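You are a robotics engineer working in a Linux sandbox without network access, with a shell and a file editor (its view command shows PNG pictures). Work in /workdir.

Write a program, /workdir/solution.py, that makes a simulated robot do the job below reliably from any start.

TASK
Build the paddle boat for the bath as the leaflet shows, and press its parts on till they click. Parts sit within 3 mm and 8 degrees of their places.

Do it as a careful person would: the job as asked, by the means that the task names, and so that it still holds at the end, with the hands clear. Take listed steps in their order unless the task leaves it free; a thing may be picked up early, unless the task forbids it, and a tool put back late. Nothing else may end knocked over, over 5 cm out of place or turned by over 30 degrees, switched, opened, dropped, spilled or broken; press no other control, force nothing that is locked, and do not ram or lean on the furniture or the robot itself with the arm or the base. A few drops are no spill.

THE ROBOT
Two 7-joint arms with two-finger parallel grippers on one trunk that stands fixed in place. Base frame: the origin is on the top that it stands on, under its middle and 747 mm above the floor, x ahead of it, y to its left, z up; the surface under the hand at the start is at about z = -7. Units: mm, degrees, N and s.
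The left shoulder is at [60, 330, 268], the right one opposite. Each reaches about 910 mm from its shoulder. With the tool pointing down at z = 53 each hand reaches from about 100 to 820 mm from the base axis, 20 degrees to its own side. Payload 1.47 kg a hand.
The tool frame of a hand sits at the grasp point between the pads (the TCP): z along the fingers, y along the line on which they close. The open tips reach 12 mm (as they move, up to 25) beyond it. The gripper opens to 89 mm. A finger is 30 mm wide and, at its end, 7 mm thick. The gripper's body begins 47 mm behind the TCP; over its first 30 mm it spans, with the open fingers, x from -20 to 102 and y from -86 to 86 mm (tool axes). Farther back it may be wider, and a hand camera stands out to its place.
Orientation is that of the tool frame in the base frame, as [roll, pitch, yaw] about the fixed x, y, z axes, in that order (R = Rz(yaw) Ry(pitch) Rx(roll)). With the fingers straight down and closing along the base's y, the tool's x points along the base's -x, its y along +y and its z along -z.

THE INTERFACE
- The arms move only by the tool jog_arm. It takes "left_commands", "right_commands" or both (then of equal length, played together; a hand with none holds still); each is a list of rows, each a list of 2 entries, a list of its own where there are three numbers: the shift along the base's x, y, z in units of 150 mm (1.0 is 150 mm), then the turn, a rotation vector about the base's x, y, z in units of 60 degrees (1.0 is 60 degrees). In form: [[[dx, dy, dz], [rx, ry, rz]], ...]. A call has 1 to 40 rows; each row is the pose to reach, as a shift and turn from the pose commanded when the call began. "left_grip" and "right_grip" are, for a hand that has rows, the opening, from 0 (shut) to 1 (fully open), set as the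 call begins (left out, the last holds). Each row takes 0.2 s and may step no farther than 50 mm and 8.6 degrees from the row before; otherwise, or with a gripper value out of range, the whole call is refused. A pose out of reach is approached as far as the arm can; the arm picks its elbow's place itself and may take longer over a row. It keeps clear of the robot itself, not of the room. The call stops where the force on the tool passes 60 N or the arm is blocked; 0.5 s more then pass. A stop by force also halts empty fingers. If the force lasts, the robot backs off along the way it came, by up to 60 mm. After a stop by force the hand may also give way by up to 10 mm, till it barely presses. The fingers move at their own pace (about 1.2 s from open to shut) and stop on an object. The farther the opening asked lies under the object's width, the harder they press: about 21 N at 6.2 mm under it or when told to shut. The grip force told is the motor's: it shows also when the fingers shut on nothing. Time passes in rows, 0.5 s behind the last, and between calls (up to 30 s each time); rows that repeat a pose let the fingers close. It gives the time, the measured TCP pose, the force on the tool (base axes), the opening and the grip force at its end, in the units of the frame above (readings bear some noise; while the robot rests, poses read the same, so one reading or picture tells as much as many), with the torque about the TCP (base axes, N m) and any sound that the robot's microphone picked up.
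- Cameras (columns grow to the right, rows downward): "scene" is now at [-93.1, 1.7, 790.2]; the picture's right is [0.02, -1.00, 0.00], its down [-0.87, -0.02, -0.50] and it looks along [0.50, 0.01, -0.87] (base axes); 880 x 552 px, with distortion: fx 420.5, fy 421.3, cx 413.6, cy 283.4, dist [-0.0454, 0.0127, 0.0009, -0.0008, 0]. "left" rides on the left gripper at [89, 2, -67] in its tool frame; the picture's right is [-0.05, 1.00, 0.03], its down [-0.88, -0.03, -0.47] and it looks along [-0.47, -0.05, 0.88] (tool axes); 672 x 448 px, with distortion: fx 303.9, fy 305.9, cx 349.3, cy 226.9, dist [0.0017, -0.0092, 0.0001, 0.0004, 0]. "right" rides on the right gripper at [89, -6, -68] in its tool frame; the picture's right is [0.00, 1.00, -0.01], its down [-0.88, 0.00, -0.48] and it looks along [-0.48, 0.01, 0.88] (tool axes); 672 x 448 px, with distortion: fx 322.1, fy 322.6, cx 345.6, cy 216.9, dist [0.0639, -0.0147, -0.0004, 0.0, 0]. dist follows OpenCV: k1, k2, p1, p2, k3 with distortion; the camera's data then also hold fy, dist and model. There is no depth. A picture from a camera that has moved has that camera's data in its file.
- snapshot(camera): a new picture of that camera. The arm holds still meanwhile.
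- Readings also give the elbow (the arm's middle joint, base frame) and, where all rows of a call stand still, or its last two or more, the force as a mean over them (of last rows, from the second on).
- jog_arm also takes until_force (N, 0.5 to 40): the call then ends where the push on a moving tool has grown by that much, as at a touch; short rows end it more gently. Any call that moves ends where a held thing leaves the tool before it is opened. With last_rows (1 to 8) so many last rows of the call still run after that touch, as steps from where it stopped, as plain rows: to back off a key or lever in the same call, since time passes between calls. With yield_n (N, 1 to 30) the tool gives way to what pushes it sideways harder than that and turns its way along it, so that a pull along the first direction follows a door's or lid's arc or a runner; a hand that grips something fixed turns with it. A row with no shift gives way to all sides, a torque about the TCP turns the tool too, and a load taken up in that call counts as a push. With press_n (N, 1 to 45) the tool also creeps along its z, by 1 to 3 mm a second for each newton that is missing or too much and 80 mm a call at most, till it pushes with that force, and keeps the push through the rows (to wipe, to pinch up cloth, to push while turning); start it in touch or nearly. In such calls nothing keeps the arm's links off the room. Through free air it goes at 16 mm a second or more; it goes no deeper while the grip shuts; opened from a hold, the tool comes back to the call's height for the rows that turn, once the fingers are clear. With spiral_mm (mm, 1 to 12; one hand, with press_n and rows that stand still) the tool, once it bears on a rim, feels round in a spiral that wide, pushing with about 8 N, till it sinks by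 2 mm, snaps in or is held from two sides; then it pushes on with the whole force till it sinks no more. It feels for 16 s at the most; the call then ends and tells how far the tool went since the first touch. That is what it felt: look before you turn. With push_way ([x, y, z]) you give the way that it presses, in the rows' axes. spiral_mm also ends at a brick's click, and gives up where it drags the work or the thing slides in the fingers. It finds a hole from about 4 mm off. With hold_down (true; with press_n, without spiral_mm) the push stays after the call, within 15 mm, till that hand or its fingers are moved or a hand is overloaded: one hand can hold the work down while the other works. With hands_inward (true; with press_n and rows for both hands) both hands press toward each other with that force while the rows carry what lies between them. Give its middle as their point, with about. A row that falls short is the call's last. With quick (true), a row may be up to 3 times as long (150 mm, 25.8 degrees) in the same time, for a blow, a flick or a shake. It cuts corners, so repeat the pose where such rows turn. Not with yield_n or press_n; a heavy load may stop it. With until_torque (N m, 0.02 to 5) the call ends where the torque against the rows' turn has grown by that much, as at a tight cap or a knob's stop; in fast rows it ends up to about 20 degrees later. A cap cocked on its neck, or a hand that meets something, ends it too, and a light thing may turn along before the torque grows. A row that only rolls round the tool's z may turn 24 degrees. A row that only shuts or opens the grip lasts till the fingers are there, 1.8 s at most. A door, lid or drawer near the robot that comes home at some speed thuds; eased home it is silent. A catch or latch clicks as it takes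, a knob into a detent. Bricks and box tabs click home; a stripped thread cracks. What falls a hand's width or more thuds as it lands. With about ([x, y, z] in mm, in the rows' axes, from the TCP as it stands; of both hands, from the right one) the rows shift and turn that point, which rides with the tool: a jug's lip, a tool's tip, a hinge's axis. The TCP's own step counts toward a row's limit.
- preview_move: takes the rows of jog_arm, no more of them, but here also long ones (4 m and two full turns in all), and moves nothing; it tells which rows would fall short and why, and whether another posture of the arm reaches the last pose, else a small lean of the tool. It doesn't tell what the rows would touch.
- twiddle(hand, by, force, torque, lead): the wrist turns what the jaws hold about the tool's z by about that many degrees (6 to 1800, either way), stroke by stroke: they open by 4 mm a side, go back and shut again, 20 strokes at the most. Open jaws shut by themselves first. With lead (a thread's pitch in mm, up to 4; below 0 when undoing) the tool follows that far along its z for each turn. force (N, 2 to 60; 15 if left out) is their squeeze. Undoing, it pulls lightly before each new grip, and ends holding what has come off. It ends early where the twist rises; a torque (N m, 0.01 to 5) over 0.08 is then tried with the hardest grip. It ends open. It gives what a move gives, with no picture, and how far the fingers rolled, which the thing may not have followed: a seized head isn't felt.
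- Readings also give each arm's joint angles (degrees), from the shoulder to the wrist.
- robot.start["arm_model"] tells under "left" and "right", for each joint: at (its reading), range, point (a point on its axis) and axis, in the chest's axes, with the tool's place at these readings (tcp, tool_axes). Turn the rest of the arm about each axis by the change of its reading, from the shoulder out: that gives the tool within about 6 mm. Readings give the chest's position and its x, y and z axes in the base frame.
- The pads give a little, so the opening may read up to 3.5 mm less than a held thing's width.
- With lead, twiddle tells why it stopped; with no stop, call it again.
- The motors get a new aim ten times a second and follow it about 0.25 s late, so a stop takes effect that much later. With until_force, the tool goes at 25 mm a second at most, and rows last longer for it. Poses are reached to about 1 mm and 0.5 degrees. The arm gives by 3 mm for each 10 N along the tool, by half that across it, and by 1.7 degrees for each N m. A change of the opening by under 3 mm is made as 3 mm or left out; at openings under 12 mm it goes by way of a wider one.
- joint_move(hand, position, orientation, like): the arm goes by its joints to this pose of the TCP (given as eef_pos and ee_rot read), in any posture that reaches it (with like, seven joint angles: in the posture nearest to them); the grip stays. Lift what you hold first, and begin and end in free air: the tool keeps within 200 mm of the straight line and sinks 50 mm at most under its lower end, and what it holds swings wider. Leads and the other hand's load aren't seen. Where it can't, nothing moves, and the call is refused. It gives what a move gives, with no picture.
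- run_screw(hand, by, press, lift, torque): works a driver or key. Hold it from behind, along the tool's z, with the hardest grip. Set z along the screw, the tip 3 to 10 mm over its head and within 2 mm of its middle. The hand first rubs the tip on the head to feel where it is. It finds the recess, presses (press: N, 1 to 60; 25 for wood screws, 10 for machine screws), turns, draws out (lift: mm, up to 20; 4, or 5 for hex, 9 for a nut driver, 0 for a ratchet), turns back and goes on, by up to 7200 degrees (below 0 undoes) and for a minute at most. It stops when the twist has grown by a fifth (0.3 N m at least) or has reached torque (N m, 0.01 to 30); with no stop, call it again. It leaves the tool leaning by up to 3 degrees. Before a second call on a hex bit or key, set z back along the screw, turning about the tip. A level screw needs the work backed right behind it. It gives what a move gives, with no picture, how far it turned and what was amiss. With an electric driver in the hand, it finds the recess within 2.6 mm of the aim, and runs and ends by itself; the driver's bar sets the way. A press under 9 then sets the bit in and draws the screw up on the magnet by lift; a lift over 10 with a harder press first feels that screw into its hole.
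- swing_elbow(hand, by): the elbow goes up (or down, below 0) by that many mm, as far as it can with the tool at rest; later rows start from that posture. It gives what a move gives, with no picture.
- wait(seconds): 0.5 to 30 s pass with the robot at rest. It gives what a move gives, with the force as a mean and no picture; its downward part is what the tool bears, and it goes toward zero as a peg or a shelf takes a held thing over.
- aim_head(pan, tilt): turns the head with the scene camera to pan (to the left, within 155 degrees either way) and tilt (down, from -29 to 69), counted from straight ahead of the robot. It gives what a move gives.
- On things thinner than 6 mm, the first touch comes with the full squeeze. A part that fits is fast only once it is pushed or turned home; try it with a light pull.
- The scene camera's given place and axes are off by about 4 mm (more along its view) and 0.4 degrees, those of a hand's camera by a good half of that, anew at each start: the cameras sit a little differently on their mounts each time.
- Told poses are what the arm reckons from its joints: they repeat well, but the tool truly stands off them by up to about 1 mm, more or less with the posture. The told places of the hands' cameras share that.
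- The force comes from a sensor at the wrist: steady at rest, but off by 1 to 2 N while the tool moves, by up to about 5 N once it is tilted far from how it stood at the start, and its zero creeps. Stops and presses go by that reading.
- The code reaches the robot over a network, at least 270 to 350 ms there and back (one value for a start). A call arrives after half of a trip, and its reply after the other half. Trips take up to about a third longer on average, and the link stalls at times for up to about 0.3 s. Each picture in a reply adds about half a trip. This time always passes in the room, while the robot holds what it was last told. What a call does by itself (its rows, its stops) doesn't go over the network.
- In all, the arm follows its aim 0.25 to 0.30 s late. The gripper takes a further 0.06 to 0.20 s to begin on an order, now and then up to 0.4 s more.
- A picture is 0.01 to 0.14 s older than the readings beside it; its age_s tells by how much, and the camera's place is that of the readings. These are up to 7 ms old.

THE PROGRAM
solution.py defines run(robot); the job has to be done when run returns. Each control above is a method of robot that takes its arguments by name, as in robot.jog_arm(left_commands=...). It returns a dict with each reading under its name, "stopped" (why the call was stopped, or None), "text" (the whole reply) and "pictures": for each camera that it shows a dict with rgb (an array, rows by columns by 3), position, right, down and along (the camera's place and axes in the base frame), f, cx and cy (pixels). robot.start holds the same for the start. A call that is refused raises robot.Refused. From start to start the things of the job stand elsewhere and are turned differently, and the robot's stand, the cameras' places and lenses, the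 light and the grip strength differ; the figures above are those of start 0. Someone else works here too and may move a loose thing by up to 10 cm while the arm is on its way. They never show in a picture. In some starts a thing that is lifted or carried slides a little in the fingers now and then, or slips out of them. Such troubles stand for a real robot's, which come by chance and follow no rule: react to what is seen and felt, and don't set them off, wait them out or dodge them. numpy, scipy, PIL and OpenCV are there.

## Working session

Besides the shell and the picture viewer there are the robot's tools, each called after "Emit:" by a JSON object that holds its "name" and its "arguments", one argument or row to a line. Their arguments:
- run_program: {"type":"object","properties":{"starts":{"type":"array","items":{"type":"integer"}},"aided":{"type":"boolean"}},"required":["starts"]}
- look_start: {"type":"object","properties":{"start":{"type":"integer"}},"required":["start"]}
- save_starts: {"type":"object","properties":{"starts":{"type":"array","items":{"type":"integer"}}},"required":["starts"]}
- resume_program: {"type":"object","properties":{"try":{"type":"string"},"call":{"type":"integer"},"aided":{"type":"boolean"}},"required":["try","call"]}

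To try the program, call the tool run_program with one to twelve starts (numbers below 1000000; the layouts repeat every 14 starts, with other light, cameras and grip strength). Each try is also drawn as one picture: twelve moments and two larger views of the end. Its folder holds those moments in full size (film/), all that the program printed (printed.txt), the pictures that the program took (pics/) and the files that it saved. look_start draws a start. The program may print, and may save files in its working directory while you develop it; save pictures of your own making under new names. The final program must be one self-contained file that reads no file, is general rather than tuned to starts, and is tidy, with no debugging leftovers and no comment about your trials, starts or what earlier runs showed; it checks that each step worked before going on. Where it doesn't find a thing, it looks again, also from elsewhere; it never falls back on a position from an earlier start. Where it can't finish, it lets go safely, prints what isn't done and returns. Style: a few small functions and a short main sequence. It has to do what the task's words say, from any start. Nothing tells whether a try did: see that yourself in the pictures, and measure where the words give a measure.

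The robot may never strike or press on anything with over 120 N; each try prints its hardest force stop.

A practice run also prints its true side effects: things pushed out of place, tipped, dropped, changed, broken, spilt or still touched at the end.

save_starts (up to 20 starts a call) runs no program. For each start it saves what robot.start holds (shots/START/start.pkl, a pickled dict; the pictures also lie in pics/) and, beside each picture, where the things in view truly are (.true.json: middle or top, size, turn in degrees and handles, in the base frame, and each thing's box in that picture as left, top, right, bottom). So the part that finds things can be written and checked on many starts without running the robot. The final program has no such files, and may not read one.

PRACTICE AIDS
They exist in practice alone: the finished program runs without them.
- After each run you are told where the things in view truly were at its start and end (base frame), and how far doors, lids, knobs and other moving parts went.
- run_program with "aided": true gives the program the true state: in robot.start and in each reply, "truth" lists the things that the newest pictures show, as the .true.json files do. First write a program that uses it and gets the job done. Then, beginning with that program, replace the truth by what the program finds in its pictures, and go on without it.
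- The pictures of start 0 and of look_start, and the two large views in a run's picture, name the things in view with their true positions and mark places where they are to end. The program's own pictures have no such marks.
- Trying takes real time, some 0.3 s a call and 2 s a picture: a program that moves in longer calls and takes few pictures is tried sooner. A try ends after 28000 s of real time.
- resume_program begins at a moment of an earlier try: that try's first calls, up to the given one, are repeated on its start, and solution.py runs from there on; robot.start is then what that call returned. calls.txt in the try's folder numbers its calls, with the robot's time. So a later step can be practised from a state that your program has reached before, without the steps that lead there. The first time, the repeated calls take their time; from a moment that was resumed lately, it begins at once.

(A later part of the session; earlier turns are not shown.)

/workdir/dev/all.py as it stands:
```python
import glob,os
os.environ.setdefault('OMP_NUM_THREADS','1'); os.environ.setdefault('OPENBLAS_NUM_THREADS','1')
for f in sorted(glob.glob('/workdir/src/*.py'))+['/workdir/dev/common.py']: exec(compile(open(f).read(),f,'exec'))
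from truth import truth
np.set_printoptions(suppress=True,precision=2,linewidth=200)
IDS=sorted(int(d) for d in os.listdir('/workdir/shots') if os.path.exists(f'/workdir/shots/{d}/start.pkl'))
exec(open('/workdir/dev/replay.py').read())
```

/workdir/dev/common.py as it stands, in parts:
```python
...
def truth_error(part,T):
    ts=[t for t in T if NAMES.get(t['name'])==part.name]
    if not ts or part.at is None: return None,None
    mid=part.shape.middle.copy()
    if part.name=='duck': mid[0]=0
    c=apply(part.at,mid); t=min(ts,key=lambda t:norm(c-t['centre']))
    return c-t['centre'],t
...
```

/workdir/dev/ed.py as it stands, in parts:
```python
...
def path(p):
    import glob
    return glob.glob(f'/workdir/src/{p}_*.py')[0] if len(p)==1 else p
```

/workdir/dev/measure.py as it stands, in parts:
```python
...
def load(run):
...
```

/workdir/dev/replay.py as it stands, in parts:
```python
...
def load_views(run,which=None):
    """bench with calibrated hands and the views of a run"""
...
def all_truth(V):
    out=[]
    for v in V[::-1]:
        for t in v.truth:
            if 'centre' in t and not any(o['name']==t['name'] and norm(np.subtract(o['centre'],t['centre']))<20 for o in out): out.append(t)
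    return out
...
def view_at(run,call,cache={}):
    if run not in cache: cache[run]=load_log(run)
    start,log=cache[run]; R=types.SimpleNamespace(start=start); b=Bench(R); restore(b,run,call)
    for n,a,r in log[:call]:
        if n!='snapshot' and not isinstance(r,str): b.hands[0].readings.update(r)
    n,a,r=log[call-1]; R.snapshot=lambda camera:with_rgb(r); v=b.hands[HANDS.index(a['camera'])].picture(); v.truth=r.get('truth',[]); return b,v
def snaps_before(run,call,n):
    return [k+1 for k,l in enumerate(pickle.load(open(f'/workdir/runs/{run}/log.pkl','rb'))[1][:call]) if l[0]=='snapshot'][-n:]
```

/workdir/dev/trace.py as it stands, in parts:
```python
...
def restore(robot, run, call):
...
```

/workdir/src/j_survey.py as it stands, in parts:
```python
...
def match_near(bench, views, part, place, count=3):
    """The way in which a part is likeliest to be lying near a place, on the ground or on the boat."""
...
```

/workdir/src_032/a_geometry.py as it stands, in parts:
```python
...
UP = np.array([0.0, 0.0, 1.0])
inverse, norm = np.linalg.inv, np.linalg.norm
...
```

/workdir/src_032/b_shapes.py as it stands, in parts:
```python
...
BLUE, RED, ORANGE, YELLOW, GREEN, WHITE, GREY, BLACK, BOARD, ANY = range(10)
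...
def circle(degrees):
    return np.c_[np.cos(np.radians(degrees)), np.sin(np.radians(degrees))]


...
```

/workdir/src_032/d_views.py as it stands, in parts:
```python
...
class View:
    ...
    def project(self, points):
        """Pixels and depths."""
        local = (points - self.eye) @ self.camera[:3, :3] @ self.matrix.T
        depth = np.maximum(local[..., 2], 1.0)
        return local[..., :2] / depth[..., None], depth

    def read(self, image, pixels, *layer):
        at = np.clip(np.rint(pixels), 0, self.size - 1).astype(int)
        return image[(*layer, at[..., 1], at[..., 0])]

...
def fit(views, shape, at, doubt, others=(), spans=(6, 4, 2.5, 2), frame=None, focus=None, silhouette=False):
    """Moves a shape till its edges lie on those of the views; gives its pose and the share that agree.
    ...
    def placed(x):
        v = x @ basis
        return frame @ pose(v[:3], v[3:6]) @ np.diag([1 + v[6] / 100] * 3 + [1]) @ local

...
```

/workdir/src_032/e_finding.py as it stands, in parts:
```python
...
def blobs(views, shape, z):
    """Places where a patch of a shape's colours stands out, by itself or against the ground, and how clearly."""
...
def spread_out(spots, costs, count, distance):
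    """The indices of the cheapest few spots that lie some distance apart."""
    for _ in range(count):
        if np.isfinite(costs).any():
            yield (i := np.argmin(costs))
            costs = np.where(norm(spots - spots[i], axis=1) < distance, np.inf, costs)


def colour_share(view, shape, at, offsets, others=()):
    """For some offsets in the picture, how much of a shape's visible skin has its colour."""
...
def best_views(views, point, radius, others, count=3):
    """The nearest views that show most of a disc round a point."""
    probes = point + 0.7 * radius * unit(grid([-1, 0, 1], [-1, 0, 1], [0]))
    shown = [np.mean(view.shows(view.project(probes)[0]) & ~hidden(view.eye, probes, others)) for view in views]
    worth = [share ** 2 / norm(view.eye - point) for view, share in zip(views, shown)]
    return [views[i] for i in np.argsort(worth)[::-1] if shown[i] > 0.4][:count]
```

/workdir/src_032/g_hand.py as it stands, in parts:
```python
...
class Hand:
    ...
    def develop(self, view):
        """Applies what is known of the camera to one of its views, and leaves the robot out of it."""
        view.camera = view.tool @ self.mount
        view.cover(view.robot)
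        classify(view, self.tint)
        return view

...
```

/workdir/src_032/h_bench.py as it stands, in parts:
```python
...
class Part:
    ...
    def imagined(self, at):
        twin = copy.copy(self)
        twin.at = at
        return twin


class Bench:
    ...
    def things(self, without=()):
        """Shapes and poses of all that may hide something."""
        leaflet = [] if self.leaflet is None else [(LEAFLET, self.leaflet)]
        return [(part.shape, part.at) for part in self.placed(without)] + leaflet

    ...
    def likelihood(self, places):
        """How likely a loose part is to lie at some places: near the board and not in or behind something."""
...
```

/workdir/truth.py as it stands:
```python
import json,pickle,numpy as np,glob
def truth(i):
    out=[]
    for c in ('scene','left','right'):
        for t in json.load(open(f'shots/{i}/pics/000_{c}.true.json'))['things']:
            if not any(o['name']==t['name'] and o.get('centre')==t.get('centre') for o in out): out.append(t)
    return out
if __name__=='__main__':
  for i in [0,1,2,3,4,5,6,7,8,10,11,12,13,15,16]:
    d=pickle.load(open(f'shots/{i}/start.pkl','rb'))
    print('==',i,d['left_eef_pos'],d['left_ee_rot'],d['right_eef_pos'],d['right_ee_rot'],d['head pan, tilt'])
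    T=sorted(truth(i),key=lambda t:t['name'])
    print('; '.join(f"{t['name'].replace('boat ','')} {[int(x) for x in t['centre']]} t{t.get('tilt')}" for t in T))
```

```bash
cd /workdir; head -40 runs/032_start98/trace.txt | cut -c1-200; sed -n '/CHECKPOINT duck/,$p' runs/032_start69/trace.txt | cut -c1-200; cat > dev/t90.py <<'E'
exec(open('dev/all.py').read())
run,name=sys.argv[1:3]
S=pickle.load(open(f'runs/{run}/states.pkl','rb')); c0=min(S)
b,V=load_views(run,range(len(snaps_before(run,c0,99)))); restore(b,run,c0); V=[v.hand.develop(v) for v in V]
t=[t for t in all_truth(V) if name in t['name']][0]; print(t,[h.tint for h in b.hands],b.scale); c=np.array(t['centre']); p=[p for p in b.parts if p.name==name][0]; p.at=None
places,cl=blobs(V,p.shape,b.board[2,3]+14); ch=cl*b.likelihood(places)
print([(round(norm((places[i]-c)[:2])),round(ch[i],3)) for i in spread_out(places,-ch,30,15)])
m=match_near(b,V,p,c); print(m.share,m.at is not None and truth_error(p.imagined(m.at),[t])[0])
ims=[]
for v in best_views(V,c,p.shape.radius,b.things([p]),4):
    x,y=v.project(c)[0].astype(int); pad=lambda im:cv2.resize(np.pad(im,((100,100),(100,100),(0,0)))[y:y+200,x:x+200],None,fx=2,fy=2)
    cols=np.flatnonzero(np.bincount(p.shape.skin_colours)[:BOARD] > 0.08 * len(p.shape.skin))
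    ims.append(np.vstack([pad(v.rgb[...,::-1]),pad(np.dstack([v.colours[cols].max(0)]*3))])); print(v.hand.name,v.rgb[y,x], v.read(v.rgb,v.project(c+UP*12)[0]))
cv2.imwrite('v/a.png',np.hstack(ims))
E
python3 dev/t90.py 032_start98 cabin
```

```text
65    fit_boat 0.64 [64, 64, 64] [0.2 0.2 1.5] [ 0.  0. -0.] err [0.1 0.1 1.4] lean 0/0
65    search wheel 27 0.53 err [-1.  -0.4  1.9] lean 19/161
65    search cabin 27 0.47 err [-0.8  1.1  3.1] lean 1/0
65    fit_boat 0.65 [65, 65, 65] [ 0.1 -0.3 -0.8] [0.  0.  0.2] err [ 0.1 -0.2  0.7] lean 0/0
65    settle wheel 0.45 [-0.1  2.1 -2.4] [-9.4 -4.5 -2.2] err [-0.8 -1.3  2.1] lean 20/161
65    settle wheel 0.25 [4.6 0.6 1.6] [-2.2 -8.7 -1. ] err [6.3 0.1 7.3] lean 13/161
65    settle wheel 0.30 [ 4.7 -0.8  2.3] [ 7.3 -4.4  0.7] err [5.3 1.1 8. ] lean 12/161
65    settle wheel 0.39 [ 0.1  1.9 -2.7] [12.2  5.4  4. ] err [-2.1  2.   2. ] lean 19/161
65    settle wheel 0.39 [4.9 3.  2. ] [11.9 -8.4  4.3] err [-7.2 -2.7 -0.5] lean 46/161
65    settle wheel 0.31 [5.  2.  2.2] [  1.6 -12.7  -3.2] err [-6.5 -4.9 -0.2] lean 46/161
65    search cabin 27 0.45 err [-0.1  0.9  1.8] lean 0/0
65 CHECKPOINT hull
101    search cabin 14 0.53 err [-0.3  0.6  1.3] lean 0/0
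106    settle cabin 0.20 [ 1.8 -3.5 -0.3] [-5.7 -3.  -0. ] err [-3.6  3.4  2. ] lean 23/0
106    settle cabin 0.28 [2.4 2.  2. ] [3.8 6.1 1.2] err [-1.5 -0.   5.5] lean 12/0
106    settle cabin 0.29 [-1.9 -2.  -2.3] [-9.7 -1.  -2. ] err [-4.7 -3.3  1.5] lean 8/0
106    settle cabin 0.15 [-2.7  0.9 -0.4] [1.2 2.4 6. ] err [ 2.1 -2.7  2.5] lean 18/0
106    settle cabin 0.58 [ 0. -0. -3.] [  3.4 -15.6   0.2] err [-0.5  0.6  1. ] lean 1/0
106    settle cabin 0.24 [-1.1 -4.2  0.8] [ 2.1  1.2 -0.8] err [0.7 1.2 4.1] lean 15/0
106 TAKE hull left cost 6 (0,0) lean 10/10 w 28.6 [538.1  40.8  24.7] L0 -> [510.2  33.5   0.5] L0 t 258.4
111    grip_part hull 0.58 [ 0.1 -0.7  0. ] [0. 0. 0.] err [ 0.3 -0.8  0.7] lean 0/0
119    follow_held hull 0.42 [ 0.5 -0.3  0.4] [ 0. -0.  0.] err [ 0.7 -0.6  0.4] lean 0/0
131    fit_boat 0.61 [61, 61, 61] [-1.   0.8 -0.1] [-0.  -0.   0.2] err [ 0.1 -0.4  0.6] lean 0/0
135      jog l [-0. -0. -8.] [0 0 0] -> [463.2 111.1  62.2] F [-0.2 -0.2  0.3] 0.0  stopped in row 5 (left hand): the force 
136      jog l [ 0.  0. -2.] [0. 0. 0.] -> [463.5 110.9  62.2] F [-1.3  0.4  4. ] 0.0  
139    level err [ 0.1 -0.4  1.2] lean 0/0
139 CHECKPOINT ballast
143    settle ballast 0.48 [-4.2 -2.6 -3.7] [ 3.4 -4.9 -0.2] err [-2.  -0.9 -1.3] lean 10/0
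143    settle ballast 0.48 [-4.2 -2.6 -3.7] [10.9  8.9 -1.2] err [-2.  -0.9 -1.3] lean 10/0
143    settle ballast 0.59 [ 0. -0. -3.] [ 7.6 13.9  0.1] err [-0.2  0.4 -0.3] lean 0/0
143    settle ballast 0.24 [ 0.5  0.3 -1.7] [-1.4  3.2 -0. ] err [-2.7 -1.3  0.5] lean 12/0
143    settle ballast 0.59 [-0.   0.1 -3. ] [-15.9  -0.3   0.1] err [-0.2  0.4 -0.4] lean 1/0
143    settle ballast 0.59 [-0.1  0.1 -3. ] [ -7.7 -13.9  -0.1] err [-0.2  0.4 -0.4] lean 1/0
143    settle crown 0.75 [-0.9  0.2 -1.3] [ 1.4 -0.   0.8] err [-0.8 -0.5 -0.9] lean 1/0
143 TAKE ballast right cost 11 (0,2) lean 0/0 w 25.9 [340.8 202.3  17.3] L0 -> [509.1  33.6  23.9] L0 t 341.9
148    grip_part ballast 0.64 [ 0.3 -0.2  0. ] [0. 0. 0.] err [0.1 0.1 1.3] lean 0/0
157    follow_held ballast 0.89 [-0.5  0.  -0.1] [ 0. -0. -0.] err [-0.5  0.2  1.6] lean 0/0
157    fit_boat 0.72 [72, 72, 72] [ 0.3 -0.4  0. ] [-0.  0. -0.] err [-0.6  0.2  1.2] lean 0/0
158      jog r [  0.7  -1.  -41.1] [-0.2  0.1 -0.1] -> [509.5  32.6 107.4] F [ 0.  -0.4 -0.9] 25.9  
159    follow_held ballast 0.91 [ 0.1 -0.  -0.1] [-0. -0. -0.] err [-0.   0.   1.4] lean 1/1
754 CHECKPOINT duck
759 TAKE duck left cost 59 (16,2) lean 60/40 w 26.7 [417.  159.9  14.2] L100 -> [445.  127.4   0. ] L0 t 1557.3
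762    grip_part duck 0.78 [0.  0.3 0. ] [0. 0. 0.] err [-0.   0.5  0.9] lean 100/98
771    follow_held duck 0.54 [-1.3  0.   0. ] [-0.  -0.  -0.1] err [ 0.1  0.2 -0.8] lean 0/2
789    settle duck 0.12 [ 0.9  1.6 -3. ] [ 4.3 -1.  -3.5] err [-3.  -5.2 -1.8] lean 20/0
789    settle duck 0.21 [-0.6  1.7 -3.1] [-1.1 -3.1  4.9] err [ 2.1 -2.9 -1.1] lean 14/0
789    settle duck 0.10 [-1.5  0.1 -2.8] [-2.8  2.6 -7.1] err [ 6.2  0.8 -1.4] lean 19/0
789    settle duck 0.19 [-0.3 -1.  -2.9] [ 3.  -3.5 -0.8] err [ 1.7  3.9 -0.8] lean 12/0
789    settle duck 0.11 [ 0.9 -1.4 -3. ] [-4.  -0.5  4.9] err [-3.2  5.8 -1.7] lean 20/0
789    settle duck 0.14 [ 1.3 -0.1 -2.7] [ 1.8  2.5 -5.3] err [-4.1 -0.1 -0.7] lean 14/0
789 TAKE duck right cost 11 (0,4) lean 0/0 w 26.7 [446.3 126.7  23.7] L0 -> [295.6 204.9  38.8] L0 t 1628.3
794    grip_part duck 0.69 [0. 0. 0.] [0. 0. 0.] err [0.1 0.4 0.7] lean 0/0
803    follow_held duck 0.63 [0.3 0.2 0.6] [ 0.  -0.   0.8] err [0.7 0.9 0.6] lean 0/0
803    fit_boat 0.77 [77, 77, 77] [0.1 0.5 0. ] [0.  0.  0.1] err [0.3 1.  0.8] lean 0/0
804      jog r [ -1.2  -0.2 -57.2] [0.  0.1 1.1] -> [295.3 204.3  89.2] F [-0.1 -0.6 -0.1] 26.9  
805    follow_held duck 0.61 [ 0.  -0.   0.1] [ 0.  -0.   0.8] err [0.2 0.4 0. ] lean 0/0
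805    fit_boat 0.53 [53, 53, 53] [-0.8 -0.6  0. ] [ 0.   0.  -0.3] err [-0.5  0.4  0.8] lean 0/0
805    aim [294.9 204.   71.7] True
807      jog r [  0.   -0.5 -11. ] [-0.1 -0.1 -0.2] -> [294.5 203.7  72.2] F [ 0.2 -0.1  1.5] 26.9  
808    follow_held duck 0.61 [-0.1  0.   0.1] [-0.   0.   0.3] err [-0.2  0.2  0.1] lean 0/0
808    fit_boat 0.51 [51, 50, 50] [-0.6 -0.6  0. ] [0.  0.  0.3] err [-0.1 -0.1  0.8] lean 0/0
808    astray [-0.5 -0.1 -0.4] True
809      jog r [ 0.  0. -2.] [0. 0. 0.] -> [294.5 203.7  72.2] F [-0.1 -1.   4.2] 26.9  
810      jog r [-0.1 -0.4 -3.2] [0. 0. 0.] -> [294.4 204.   72.1] F [-0.8 -3.   8.7] 26.9  
811      jog r [-0.2 -1.6 -4.1] [-0.1  0.2 -0. ] -> [294.4 204.   72. ] F [-1.6 -2.  13.8] 26.9  
818    fit_boat 0.72 [72, 72, 20] [4.  1.1 0. ] [ 0.   0.  -2.3] err [-0.2  0.9  0.8] lean 0/0
818    HOME
822      jog r [-0. -0. -8.] [0 0 0] -> [301.4 204.9 110.8] F [ 0.5 -0.6  0.7] 0.0  stopped in row 6 (right hand): the force
823      jog r [ 0.  0. -2.] [0. 0. 0.] -> [301.5 205.3 110.8] F [-0.1 -0.8  3. ] 0.0  
824      jog r [-0.5 -1.1 -3.2] [-0.3  0.1  0. ] -> [301.5 205.2 110.6] F [-0.4 -1.1  7.3] 0.0  
825      jog r [-1.  -1.8 -5.1] [-0.8  0.2  0. ] -> [301.2 205.2 110.5] F [ 0.1  0.  12.5] 0.0  
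826      jog r [-0.7 -2.4 -7. ] [-0.1  0.5  0.8] -> [301.2 204.7 109.5] F [-1.3 -1.8 21. ] 0.0 snap 
829 CHECKPOINT mast
834    settle mast 0.83 [-0.1  0.2 -1.8] [-1.   1.4  0.7] err [-0.1  0.2 -0.5] lean 101/101
834 TAKE mast right cost 91 (1,0) lean 1/1 w 22.6 [408.9  19.2   5.5] L101 -> [418.2 112.   20.8] L101 t 1721.5
836    grip_part mast 0.78 [ 0.1 -0.3  0. ] [ 0.  0. -0.] err [-0.  -0.1  0.5] lean 101/101
844    follow_held mast 0.71 [0.6 0.1 0.3] [-0.  0.  0.] err [ 0.4 -1.   1.1] lean 101/101
854    settle mast 0.84 [ 0.3  3.7 -8.4] [-1.1 -7.6 -1.3] err [0.6 0.7 0.2] lean 95/95
854 TAKE mast left cost 41 (5,3) lean 35/60 w 13.1 [448.6  84.7   9. ] L95 -> [448.5  82.5   0. ] L0 t 1788.3
860    grip_part mast 0.69 [ 0.4 -0.7  0. ] [ 0.  0. -0.] err [ 1. -0.  1.] lean 95/95
868    follow_held mast 0.33 [0.9 0.  0.4] [-0.  0.  0.] err [-0.2 -0.1  0.5] lean 0/0
878    settle mast 0.16 [-3.1  2.3 -0.9] [0.7 0.3 0.7] err [ 7.8 -4.1  0.8] lean 16/0
878    settle mast 0.16 [-1.1  0.2 -1.3] [ 1.7 -1.9 -0.1] err [8.2 4.7 0.9] lean 13/0
878    settle mast 0.31 [ 0.1 -0.3 -1.3] [ 3.2 -0.7 -0.1] err [0.1 9.3 1. ] lean 13/0
878    settle mast 0.13 [ 0.8  0.  -1.4] [ 0.4 -1.3  0.1] err [-10.    5.8   0.1] lean 17/0
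878    settle mast 0.09 [ 0.9  1.2 -1.5] [0.2 1.4 0.6] err [-8.  -4.8  0.4] lean 15/0
878    settle mast 0.23 [-0.8  3.7 -0.3] [2.6 2.9 0.6] err [  1.7 -10.    0.9] lean 19/0
878 TAKE mast right cost 6 (0,0) lean 0/0 w 13.1 [448.3  83.   43.1] L0 -> [311.7 243.1  38.8] L0 t 1840.4
883    grip_part mast 0.64 [0.2 0.8 0. ] [0. 0. 0.] err [0.6 0.8 1.1] lean 0/0
891    follow_held mast 0.63 [-0.5  0.4 -0.1] [0. 0. 0.] err [0.4 1.1 0.9] lean 0/0
891    fit_boat 0.79 [49, 78, 79] [ 0.3 -0.5  0. ] [0.  0.  0.1] err [0.1 0.4 0.8] lean 0/0
892      jog r [ -1.7  -0.  -57.1] [ 0.1 -0.2  0.2] -> [309.3 243.2 132.3] F [ 0.8 -0.6  0. ] 12.9  
893    follow_held mast 0.64 [0.  0.1 0.1] [ 0. -0.  0.] err [0.1 0.7 0.8] lean 0/1
893    fit_boat 0.73 [73, 72, 72] [0.1 0.  0. ] [0. 0. 0.] err [0.3 0.4 0.8] lean 0/0
893    aim [311.4 242.5 114.6] True
895      jog r [ -1.   -0.2 -11.5] [-0.2  0.2  0.2] -> [311.4 242.8 115.7] F [ 0.2 -0.7  2.5] 12.9  
896    follow_held mast 0.65 [-0.1 -0.1  0.1] [ 0.  0. -0.] err [-0.1  1.   0.8] lean 0/1
896    fit_boat 0.76 [76, 76, 76] [ 0.1 -0.1  0. ] [0.  0.  0.1] err [0.4 0.3 0.8] lean 0/0
896    astray [ 0.1 -0.3 -1. ] True
897      jog r [ 0.  0. -2.] [0. 0. 0.] -> [311.5 243.  115.6] F [ 0.1 -1.4  5.1] 12.9  
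898      jog r [-0.3 -0.8 -3.2] [ 0.3 -0.1 -0.5] -> [311.4 242.7 115.5] F [-0.4 -1.5  8.9] 12.9  
899      jog r [-0.5 -0.8 -5.1] [ 0.1 -0.  -0.1] -> [311.5 242.7 115.4] F [-0.7 -3.  15.5] 12.9  
906    fit_boat 0.75 [75, 75, 75] [-0.4  0.5  0. ] [ 0.   0.  -0.2] err [-0.   0.8  0.8] lean 0/0
906    HOME
910      jog r [-0. -0. -8.] [0 0 0] -> [312.7 243.5 149.7] F [ 0.3 -0.8  0.9] 0.0  stopped in row 6 (right hand): the force
911      jog r [ 0.  0. -2.] [0. 0. 0.] -> [312.6 243.8 149.6] F [ 0.1 -0.9  3.1] 0.0  
912      jog r [ 0.2 -0.8 -3.2] [-0.3  0.1  0. ] -> [312.8 243.5 149.5] F [ 0.3 -0.9  6.9] 0.0  
913      jog r [-0.  -0.8 -5.1] [-0.8  0.4 -0. ] -> [313.5 244.  149.4] F [-0.1 -0.5 12.6] 0.0  
914      jog r [-1.3 -1.9 -7. ] [ 0.   0.3 -0. ] -> [313.3 244.1 149.2] F [ 0.2 -0.6 20. ] 0.0  
915      jog r [-1.3 -2.2 -7. ] [-0.8 -0.   0. ] -> [312.5 243.9 148.3] F [-0.1 -1.4 27.5] 0.0 snap 
918 CHECKPOINT flag
922    HANDOVER
922 TAKE flag left cost 0 (6,3) lean 5/90 w 25.9 [418.  353.6   9.9] L94 -> [460.6  98.5 215. ] L0 t 1942.0
927    grip_part flag 0.71 [ 0.8 -0.6  0. ] [ 0. -0.  0.] err [ 0.8 -0.1  1.9] lean 94/90
936    follow_held flag 0.62 [-0.9 -0.   1.3] [-0.  -0.   0.3] err [-0.3  1.   0.1] lean 0/4
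957    settle flag 0.73 [-0.4 -0.3 -1.7] [0.  0.6 0. ] err [ 0.2  0.3 -0.6] lean 1/0
957 TAKE flag right cost 9 (0,1) lean 0/0 w 17.0 [448.2  82.2  13. ] L0 -> [311.9 243.  113.4] L0 t 2017.6
959    grip_part flag 0.73 [0.6 0.3 0. ] [0. 0. 0.] err [0.8 0.6 1. ] lean 0/0
967    follow_held flag 0.59 [ 0.5 -0.   0.2] [ 0.  -0.   0.7] err [0.4 1.9 0.6] lean 0/0
967    fit_boat 0.67 [67, 67, 67] [-0.2 -0.   0. ] [ 0.   0.  -0.1] err [-0.2  0.7  0.8] lean 0/0
968      jog r [  0.3  -1.3 -53.8] [-0.3  0.2  0.5] -> [311.7 241.8 174.1] F [ 0.1 -0.5 -0.2] 17.1  
969    follow_held flag 0.56 [-1.   0.2 -0.3] [ 0.   0.  -0.2] err [0.5 0.1 0.7] lean 0/0
969    fit_boat 0.72 [72, 72, 72] [0.4 0.2 0. ] [0. 0. 0.] err [0.2 0.9 0.8] lean 0/0
969    aim [312.2 243.4 153.2] True
971      jog r [ -0.9   0.5 -14.4] [-0.2  0.2 -0.1] -> [312.2 243.6 162.7] F [-0.1 -0.6  0. ] 17.1  stopped in row 7 (right hand): the force
972 SPIRAL [310.5 246.4 155.6] [-0.2 -4.7  8.6] 17.90000000000009  ''
973    follow_held flag 0.70 [-1.7  0.   2.9] [ 0. -0.  0.] err [-0.2 -0.6 -2.7] lean 0/0
973    fit_boat 0.59 [59, 54, 52] [6.3 1.  0. ] [0.  0.  4.2] err [-5.5  2.   0.8] lean 0/0
973    astray [0.4 1.7 0.5] True
974      jog r [ 0.  0. -2.] [0. 0. 0.] -> [310.6 247.3 155.4] F [-0.6 -5.2 10.8] 17.1  
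975      jog r [-0.4 -2.5 -3.2] [0. 0. 0.] -> [310.5 246.9 155.3] F [ 0.4 -2.5 13. ] 17.1  
976      jog r [-0.2 -2.8 -5.1] [-1.   0.3  0. ] -> [310.5 246.9 155.2] F [ 0.7 -0.1 18.1] 17.1  
983    fit_boat 0.66 [66, 66, 45] [ 6.2 -0.2  0. ] [0.  0.  3.4] err [-0.3  0.8  0.8] lean 0/0
983    HOME
987      jog r [-0. -0. -8.] [0 0 0] -> [310.6 248.  164.9] F [ 0.3 -0.4  0.8] 0.0  stopped in row 4 (right hand): the force
988      jog r [ 0.  0. -2.] [0. 0. 0.] -> [310.7 248.2 164.8] F [ 0.  -0.8  3.1] 0.0  
989      jog r [-0.4 -0.7 -3.2] [0. 0. 0.] -> [310.7 248.3 164.7] F [ 0.3 -1.8  6.9] 0.0  
990      jog r [-0.6 -1.7 -5.1] [-0.4  0.3  0.2] -> [310.5 247.9 164.6] F [ 0.8 -0.8 12.5] 0.0  
991      jog r [-0.3 -1.5 -7. ] [-1.1  0.3  0.3] -> [311.  248.2 164.2] F [ 0.5 -0.2 20.2] 0.0  
992      jog r [-1.  -1.8 -7. ] [-0.3  0.  -0.4] -> [311.2 247.8 163.3] F [-0.2 -1.  26.7] 0.0 snap 
1001    fit_boat 0.57 [57, 57, 57] [ 0.7 -0.2  0. ] [ 0.   0.  -0.1] err [0.4 0.5 0.8] lean 0/0
1001    WHEEL 0.3 err [-0.1  0.6 -0.5] lean 0/0
{'name': 'boat cabin', 'centre': [440.0, -142.0, 14.0], 'size': [91.0, 56.0, 42.0], 'yaw': -138.0, 'tilt': 0, 'foot_top_z': [-7.0, 35.0]} [array([0.97, 1.  , 0.96]), array([0.93, 1.  , 1.04])] 1.0527510162981586
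[(16, np.float64(0.285)), (639, np.float64(0.253)), (709, np.float64(0.179)), (201, np.float64(0.161)), (509, np.float64(0.147)), (360, np.float64(0.118)), (822, np.float64(0.108)), (158, np.float64(0.107)), (608, np.float64(0.105)), (567, np.float64(0.103)), (596, np.float64(0.102)), (420, np.float64(0.096)), (730, np.float64(0.092)), (370, np.float64(0.092)), (710, np.float64(0.081)), (365, np.float64(0.076)), (652, np.float64(0.062)), (359, np.float64(0.058)), (571, np.float64(0.057)), (421, np.float64(0.047)), (484, np.float64(0.047)), (697, np.float64(0.046)), (701, np.float64(0.043)), (213, np.float64(0.038)), (504, np.float64(0.035)), (420, np.float64(0.033)), (516, np.float64(0.033)), (491, np.float64(0.026)), (361, np.float64(0.025)), (529, np.float64(0.025))]
0.45176191666528154 [-0.06  0.91  1.84]
left [197 186 188] [197 186 187]
right [175 174 189] [175 172 187]
right [203 199 215] [200 197 212]
left [208 194 193] [223 212 212]
```

View /workdir/v/a.png

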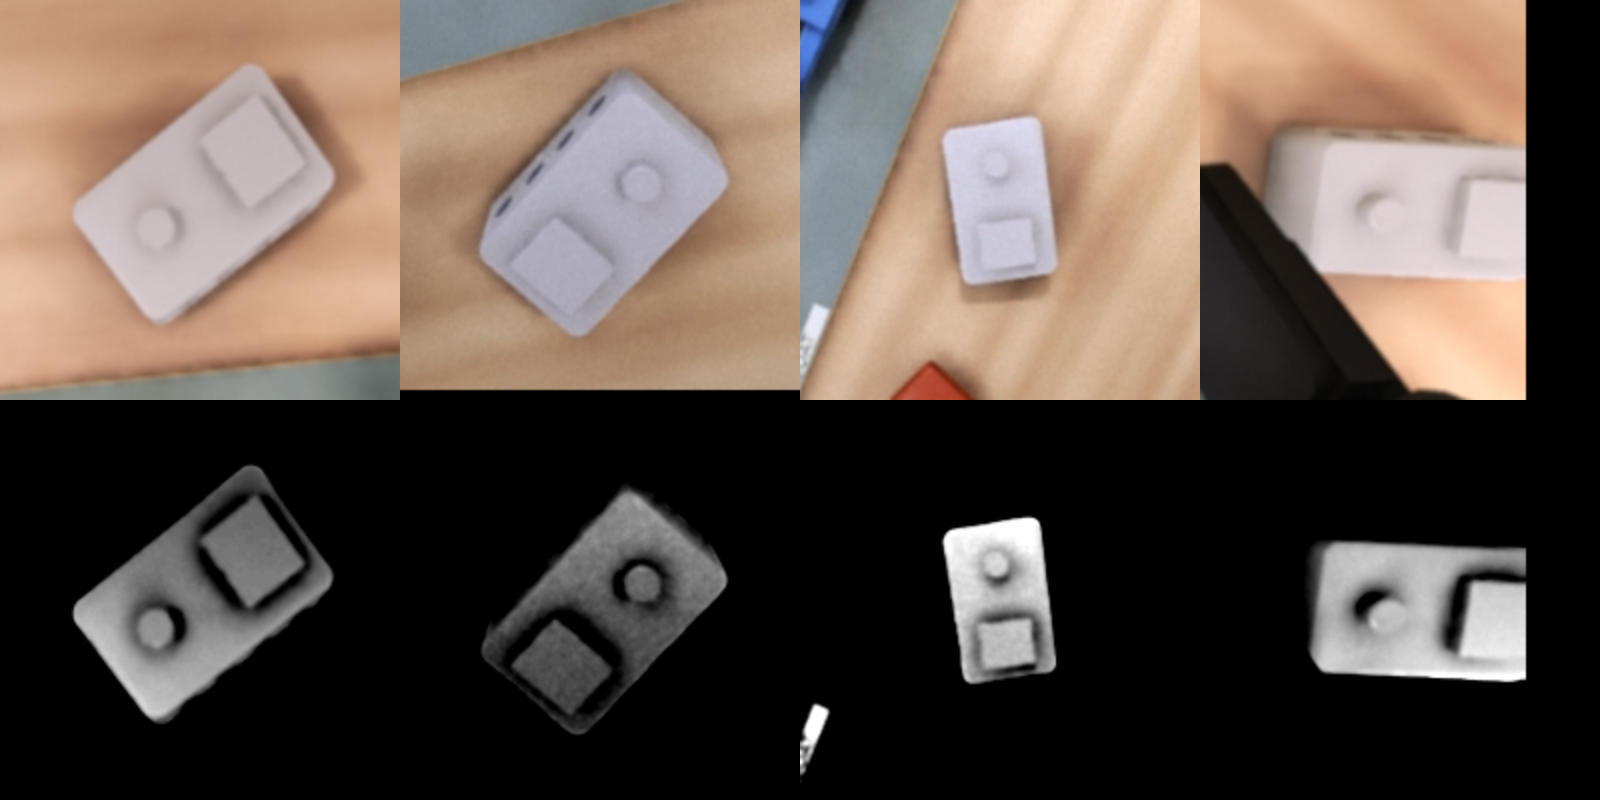

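```bash
cd /workdir; sed -n '/CHECKPOINT cabin/,$p' runs/032_start98/trace.txt | cut -c1-200 | head -40; cat > dev/t91.py <<'E'
exec(open('dev/all.py').read())
run,name,call,n=sys.argv[1],sys.argv[2],int(sys.argv[3]),int(sys.argv[4])
cs=snaps_before(run,call,n); b=view_at(run,cs[0])[0]; V=[view_at(run,c)[1] for c in cs]
t=[t for t in all_truth(V) if name in t['name']][0]; print(t,[h.tint for h in b.hands],b.scale); c=np.array(t['centre']); p=[p for p in b.parts if p.name==name and not p.mounted][0]; p.at=None
m=match_near(b,V,p,c,n); print(m.share,m.at is not None and (truth_error(p.imagined(m.at),[t])[0],fit(V,p.shape,m.at,(1,1,1,0,0,0,0),b.things([p]))[1],[colour_share(v,p.shape,m.at,np.zeros((1,2)),b.things([p]))[0] for v in V]))
ims=[]
for v in V:
    x,y=v.project(c)[0].astype(int)
    cols=np.flatnonzero(np.bincount(p.shape.skin_colours)[:BOARD] > 0.08 * len(p.shape.skin))
    im=v.rgb[...,::-1].copy(); cv2.circle(im,(int(x),int(y)),int(p.shape.radius*330/norm(c-v.eye)),(255,0,255),1)
    ims.append(cv2.resize(np.vstack([im,np.dstack([v.colours[cols].max(0)]*3)]),None,fx=.6,fy=.6)); print(v.hand.name,(v.colours[BOARD]>190).mean())
cv2.imwrite('v/a.png',np.hstack(ims))
E
c=$(sed -n '/CHECKPOINT cabin/,$p' runs/032_start98/trace.txt | grep settle | head -1 | cut -d' ' -f1); python3 dev/t91.py 032_start98 cabin $c 2
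```

```text
166 CHECKPOINT cabin
170    settle cabin 0.26 [ 0.1 -0.1  0.3] [-0.2  0.   0.1] err [-0.3  0.6  0.9] lean 0/0
170    settle cabin 0.05 [-1.9 -0.6 -4.5] [-3.2  0.8  0.5] err [-5.9  5.4 -1.7] lean 18/0
170    settle cabin 0.11 [-2.2  0.3 -1.6] [6.2 9.6 1. ] err [-4.7 -2.6  1.9] lean 11/0
170    settle cabin 0.12 [-4.5 -1.7 -3.3] [-9.3  3.4 -0. ] err [-5.3 -3.3  0.4] lean 6/0
170    settle cabin 0.07 [-1.1  1.7  1.8] [-1.4 -1.8 -0.1] err [ 1.9 -1.5  5.1] lean 14/0
170    settle cabin 0.21 [-1.1  0.8 -3. ] [  4.9 -13.3  -0.7] err [-0.6  0.8  0.9] lean 3/0
170    settle cabin 0.14 [-2.3 -1.1 -2.6] [10.1  2.2 -0.6] err [0.  1.4 1. ] lean 9/0
170    settle cabin 0.26 [-0.  -0.1  0. ] [ 0.  0. -0.] err [-0.3  0.6  0.9] lean 0/0
174    search cabin 4 0.36 err [-0.3  0.6  0.9] lean 0/0
209    search cabin 14 0.40 err [ 46.3 167.1  83.4] lean 88/0
244    search cabin 14 0.23 err [-0.1  0.6  1.2] lean 1/0
278    search cabin 14 0.28 err [-0.1  0.4  1.3] lean 1/0
312    search cabin 14 0.24 err [-0.   0.6  1.2] lean 1/0
346    search cabin 14 0.20 err [-0.2  0.5 -7.7] lean 180/0
346 FAILED the cabin is not to be found ['persist', 'mount', 'locate']
350    fit_boat 0.65 [65, 65, 65] [ 0.2 -0.3  0. ] [0.  0.  0.1] err [-0.7  0.6  1.2] lean 0/0
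350 CHECKPOINT cabin
386    search cabin 14 0.33 err [-0.2  0.7  1.4] lean 1/0
421    search cabin 14 0.26 err [ 50.  161.4  89.5] lean 92/0
456    search cabin 14 0.25 err [-0.3  0.6  1.2] lean 1/0
492    search cabin 14 0.26 err [-0.3  0.5  1. ] lean 1/0
526    search cabin 14 0.23 err [-0.1  0.6  1.3] lean 1/0
560    search cabin 14 0.20 err [-0.1  0.4 -7.9] lean 180/0
560 FAILED the cabin is not to be found ['persist', 'mount', 'locate']
564    fit_boat 0.61 [60, 61, 61] [0.1 0.  0. ] [0. 0. 0.] err [-0.6  0.6  1.2] lean 0/0
564 CHECKPOINT cabin
600    search cabin 14 0.33 err [-0.1  0.7  1.3] lean 0/0
635    search cabin 14 0.31 err [ 62.8 160.5  80.3] lean 87/0
670    search cabin 14 0.24 err [-0.1  0.6  1.3] lean 1/0
705    search cabin 14 0.28 err [-0.   0.4  1.1] lean 1/0
739    search cabin 14 0.22 err [-0.1  0.6  1.4] lean 1/0
773    search cabin 14 0.19 err [-0.1  0.3 -8.1] lean 179/0
773 FAILED the cabin is not to be found ['persist', 'mount', 'locate']
777    fit_boat 0.63 [63, 63, 63] [ 0.1 -0.   0. ] [0. 0. 0.] err [-0.5  0.6  1.2] lean 0/0
777 CHECKPOINT cabin
813    search cabin 14 0.34 err [-0.1  0.7  1.3] lean 0/0
848    search cabin 14 0.33 err [ 60.8 165.1  77.3] lean 88/0
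883    search cabin 14 0.23 err [-0.1  0.4  1.2] lean 1/0
919    search cabin 14 0.27 err [-0.2  0.3  1.2] lean 1/0
{'name': 'boat cabin', 'centre': [440.0, -142.0, 14.0], 'size': [91.0, 56.0, 42.0], 'yaw': -138.0, 'tilt': 0, 'foot_top_z': [-7.0, 35.0]} [array([0.97, 1.  , 0.96]), array([0.93, 1.  , 1.04])] 1.0512688886426829
0.2617768414609182 (array([-0.31,  0.64,  0.89]), np.float64(0.6451806975514319), [np.float64(0.25887135341941653), np.float64(0.3014591883264934)])
right 0.23097696109693877
right 0.24704706101190477
```

View /workdir/v/a.png

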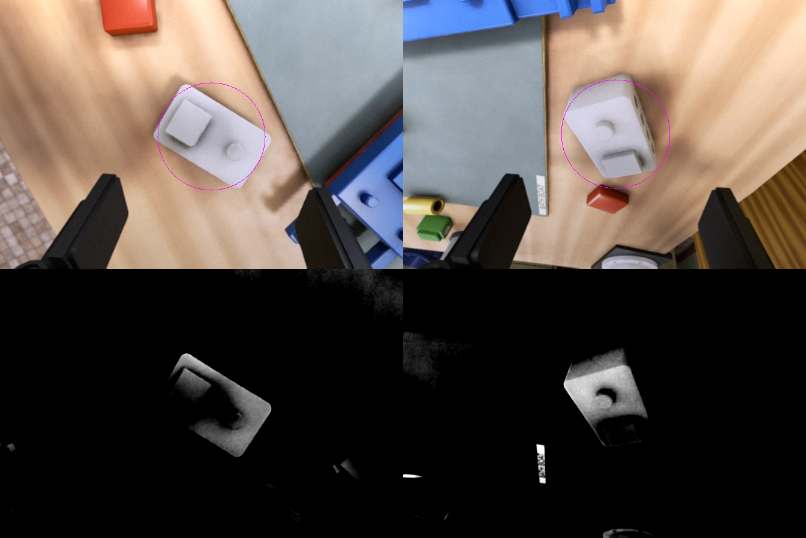

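```bash
cd /workdir; cat > dev/t92.py <<'E'
# colour shares and edge shares of true parts in the survey's views
exec(open('dev/all.py').read())
runs={}
for f in sorted(glob.glob('runs/*/states.pkl')):
    run=f.split('/')[1]
    if not os.path.exists(f'runs/{run}/resumed.pkl'): runs[int(run.split('start')[1])]=run
out=[]
for st in sorted(runs)[int(sys.argv[1])::2]:
    run=runs[st]; S=pickle.load(open(f'runs/{run}/states.pkl','rb')); c0=min(S)
    try: b,V=load_views(run,range(10,len(snaps_before(run,c0,99))))
    except AssertionError: continue
    restore(b,run,c0); V=[v.hand.develop(v) for v in V]
    if st==98: b.parts[2].at=S[139][3][2][0]
    for p in b.placed():
        o=b.things([p]); W=best_views(V,p.middle,p.shape.radius,o,3)
        if W: out.append((p.name,st,np.mean([colour_share(v,p.shape,p.at,np.zeros((1,2)),o)[0] for v in W]),fit(W,p.shape,p.at,(1,1,1,0,0,0,0),o)[1]))
pickle.dump(out,open(f'/tmp/c{sys.argv[1]}.pkl','wb'))
E
cat > dev/t92b.py <<'E'
import pickle
R=sum((pickle.load(open(f'/tmp/c{k}.pkl','rb')) for k in (0,1)),[])
for n in sorted({r[0] for r in R}):
    r=[x for x in R if x[0]==n]
    print(f'{n:11s}',len(r),'colour',*[f'{x[2]:.2f}@{x[1]}' for x in sorted(r,key=lambda x:x[2])[:6]],' edges',*[f'{x[3]:.2f}@{x[1]}' for x in sorted(r,key=lambda x:x[3])[:5]])
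E
(python3 dev/t92.py 0 & python3 dev/t92.py 1; wait); python3 dev/t92b.py
```

```text
ballast     34 colour 0.50@32 0.52@38 0.57@25 0.59@57 0.60@1 0.62@19  edges 0.54@19 0.56@32 0.57@4 0.59@25 0.59@2
cabin       37 colour 0.42@98 0.63@48 0.68@29 0.71@39 0.73@22 0.73@21  edges 0.53@44 0.55@98 0.57@49 0.59@50 0.60@48
clip        73 colour 0.74@50 0.75@30 0.77@30 0.79@39 0.80@98 0.81@98  edges 0.58@22 0.60@34 0.62@46 0.64@46 0.65@48
crown       37 colour 0.49@49 0.51@39 0.53@98 0.54@57 0.56@50 0.56@62  edges 0.64@52 0.71@38 0.72@59 0.73@44 0.73@30
duck        37 colour 0.70@60 0.71@48 0.71@54 0.71@46 0.72@34 0.74@31  edges 0.56@46 0.63@30 0.66@39 0.67@25 0.67@48
flag        37 colour 0.70@1 0.70@43 0.76@34 0.76@60 0.81@40 0.81@48  edges 0.59@48 0.62@44 0.62@49 0.63@38 0.65@98
hull        37 colour 0.82@98 0.83@48 0.84@60 0.85@22 0.85@40 0.86@32  edges 0.57@32 0.57@49 0.62@25 0.62@53 0.62@39
mast        35 colour 0.62@48 0.64@1 0.70@69 0.76@39 0.78@21 0.78@38  edges 0.48@22 0.49@54 0.65@49 0.66@4 0.67@48
ring        37 colour 0.69@50 0.70@38 0.79@31 0.82@52 0.83@45 0.88@30  edges 0.70@49 0.74@21 0.74@59 0.75@48 0.76@19
roof        37 colour 0.83@45 0.83@60 0.85@40 0.89@47 0.89@54 0.89@31  edges 0.61@32 0.62@59 0.65@49 0.65@98 0.69@47
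stack       37 colour 0.48@29 0.54@57 0.63@49 0.70@52 0.71@39 0.73@22  edges 0.50@49 0.63@38 0.67@47 0.67@25 0.69@29
vent        74 colour 0.61@21 0.68@40 0.70@39 0.71@21 0.74@60 0.75@49  edges 0.60@44 0.61@46 0.64@4 0.64@44 0.65@48
wheel       37 colour 0.59@21 0.61@40 0.63@54 0.64@57 0.65@27 0.66@45  edges 0.55@44 0.63@48 0.63@98 0.65@25 0.65@2
wheelhouse  37 colour 0.78@45 0.79@57 0.79@52 0.80@31 0.84@59 0.86@29  edges 0.61@21 0.62@32 0.64@25 0.64@39 0.65@48
```

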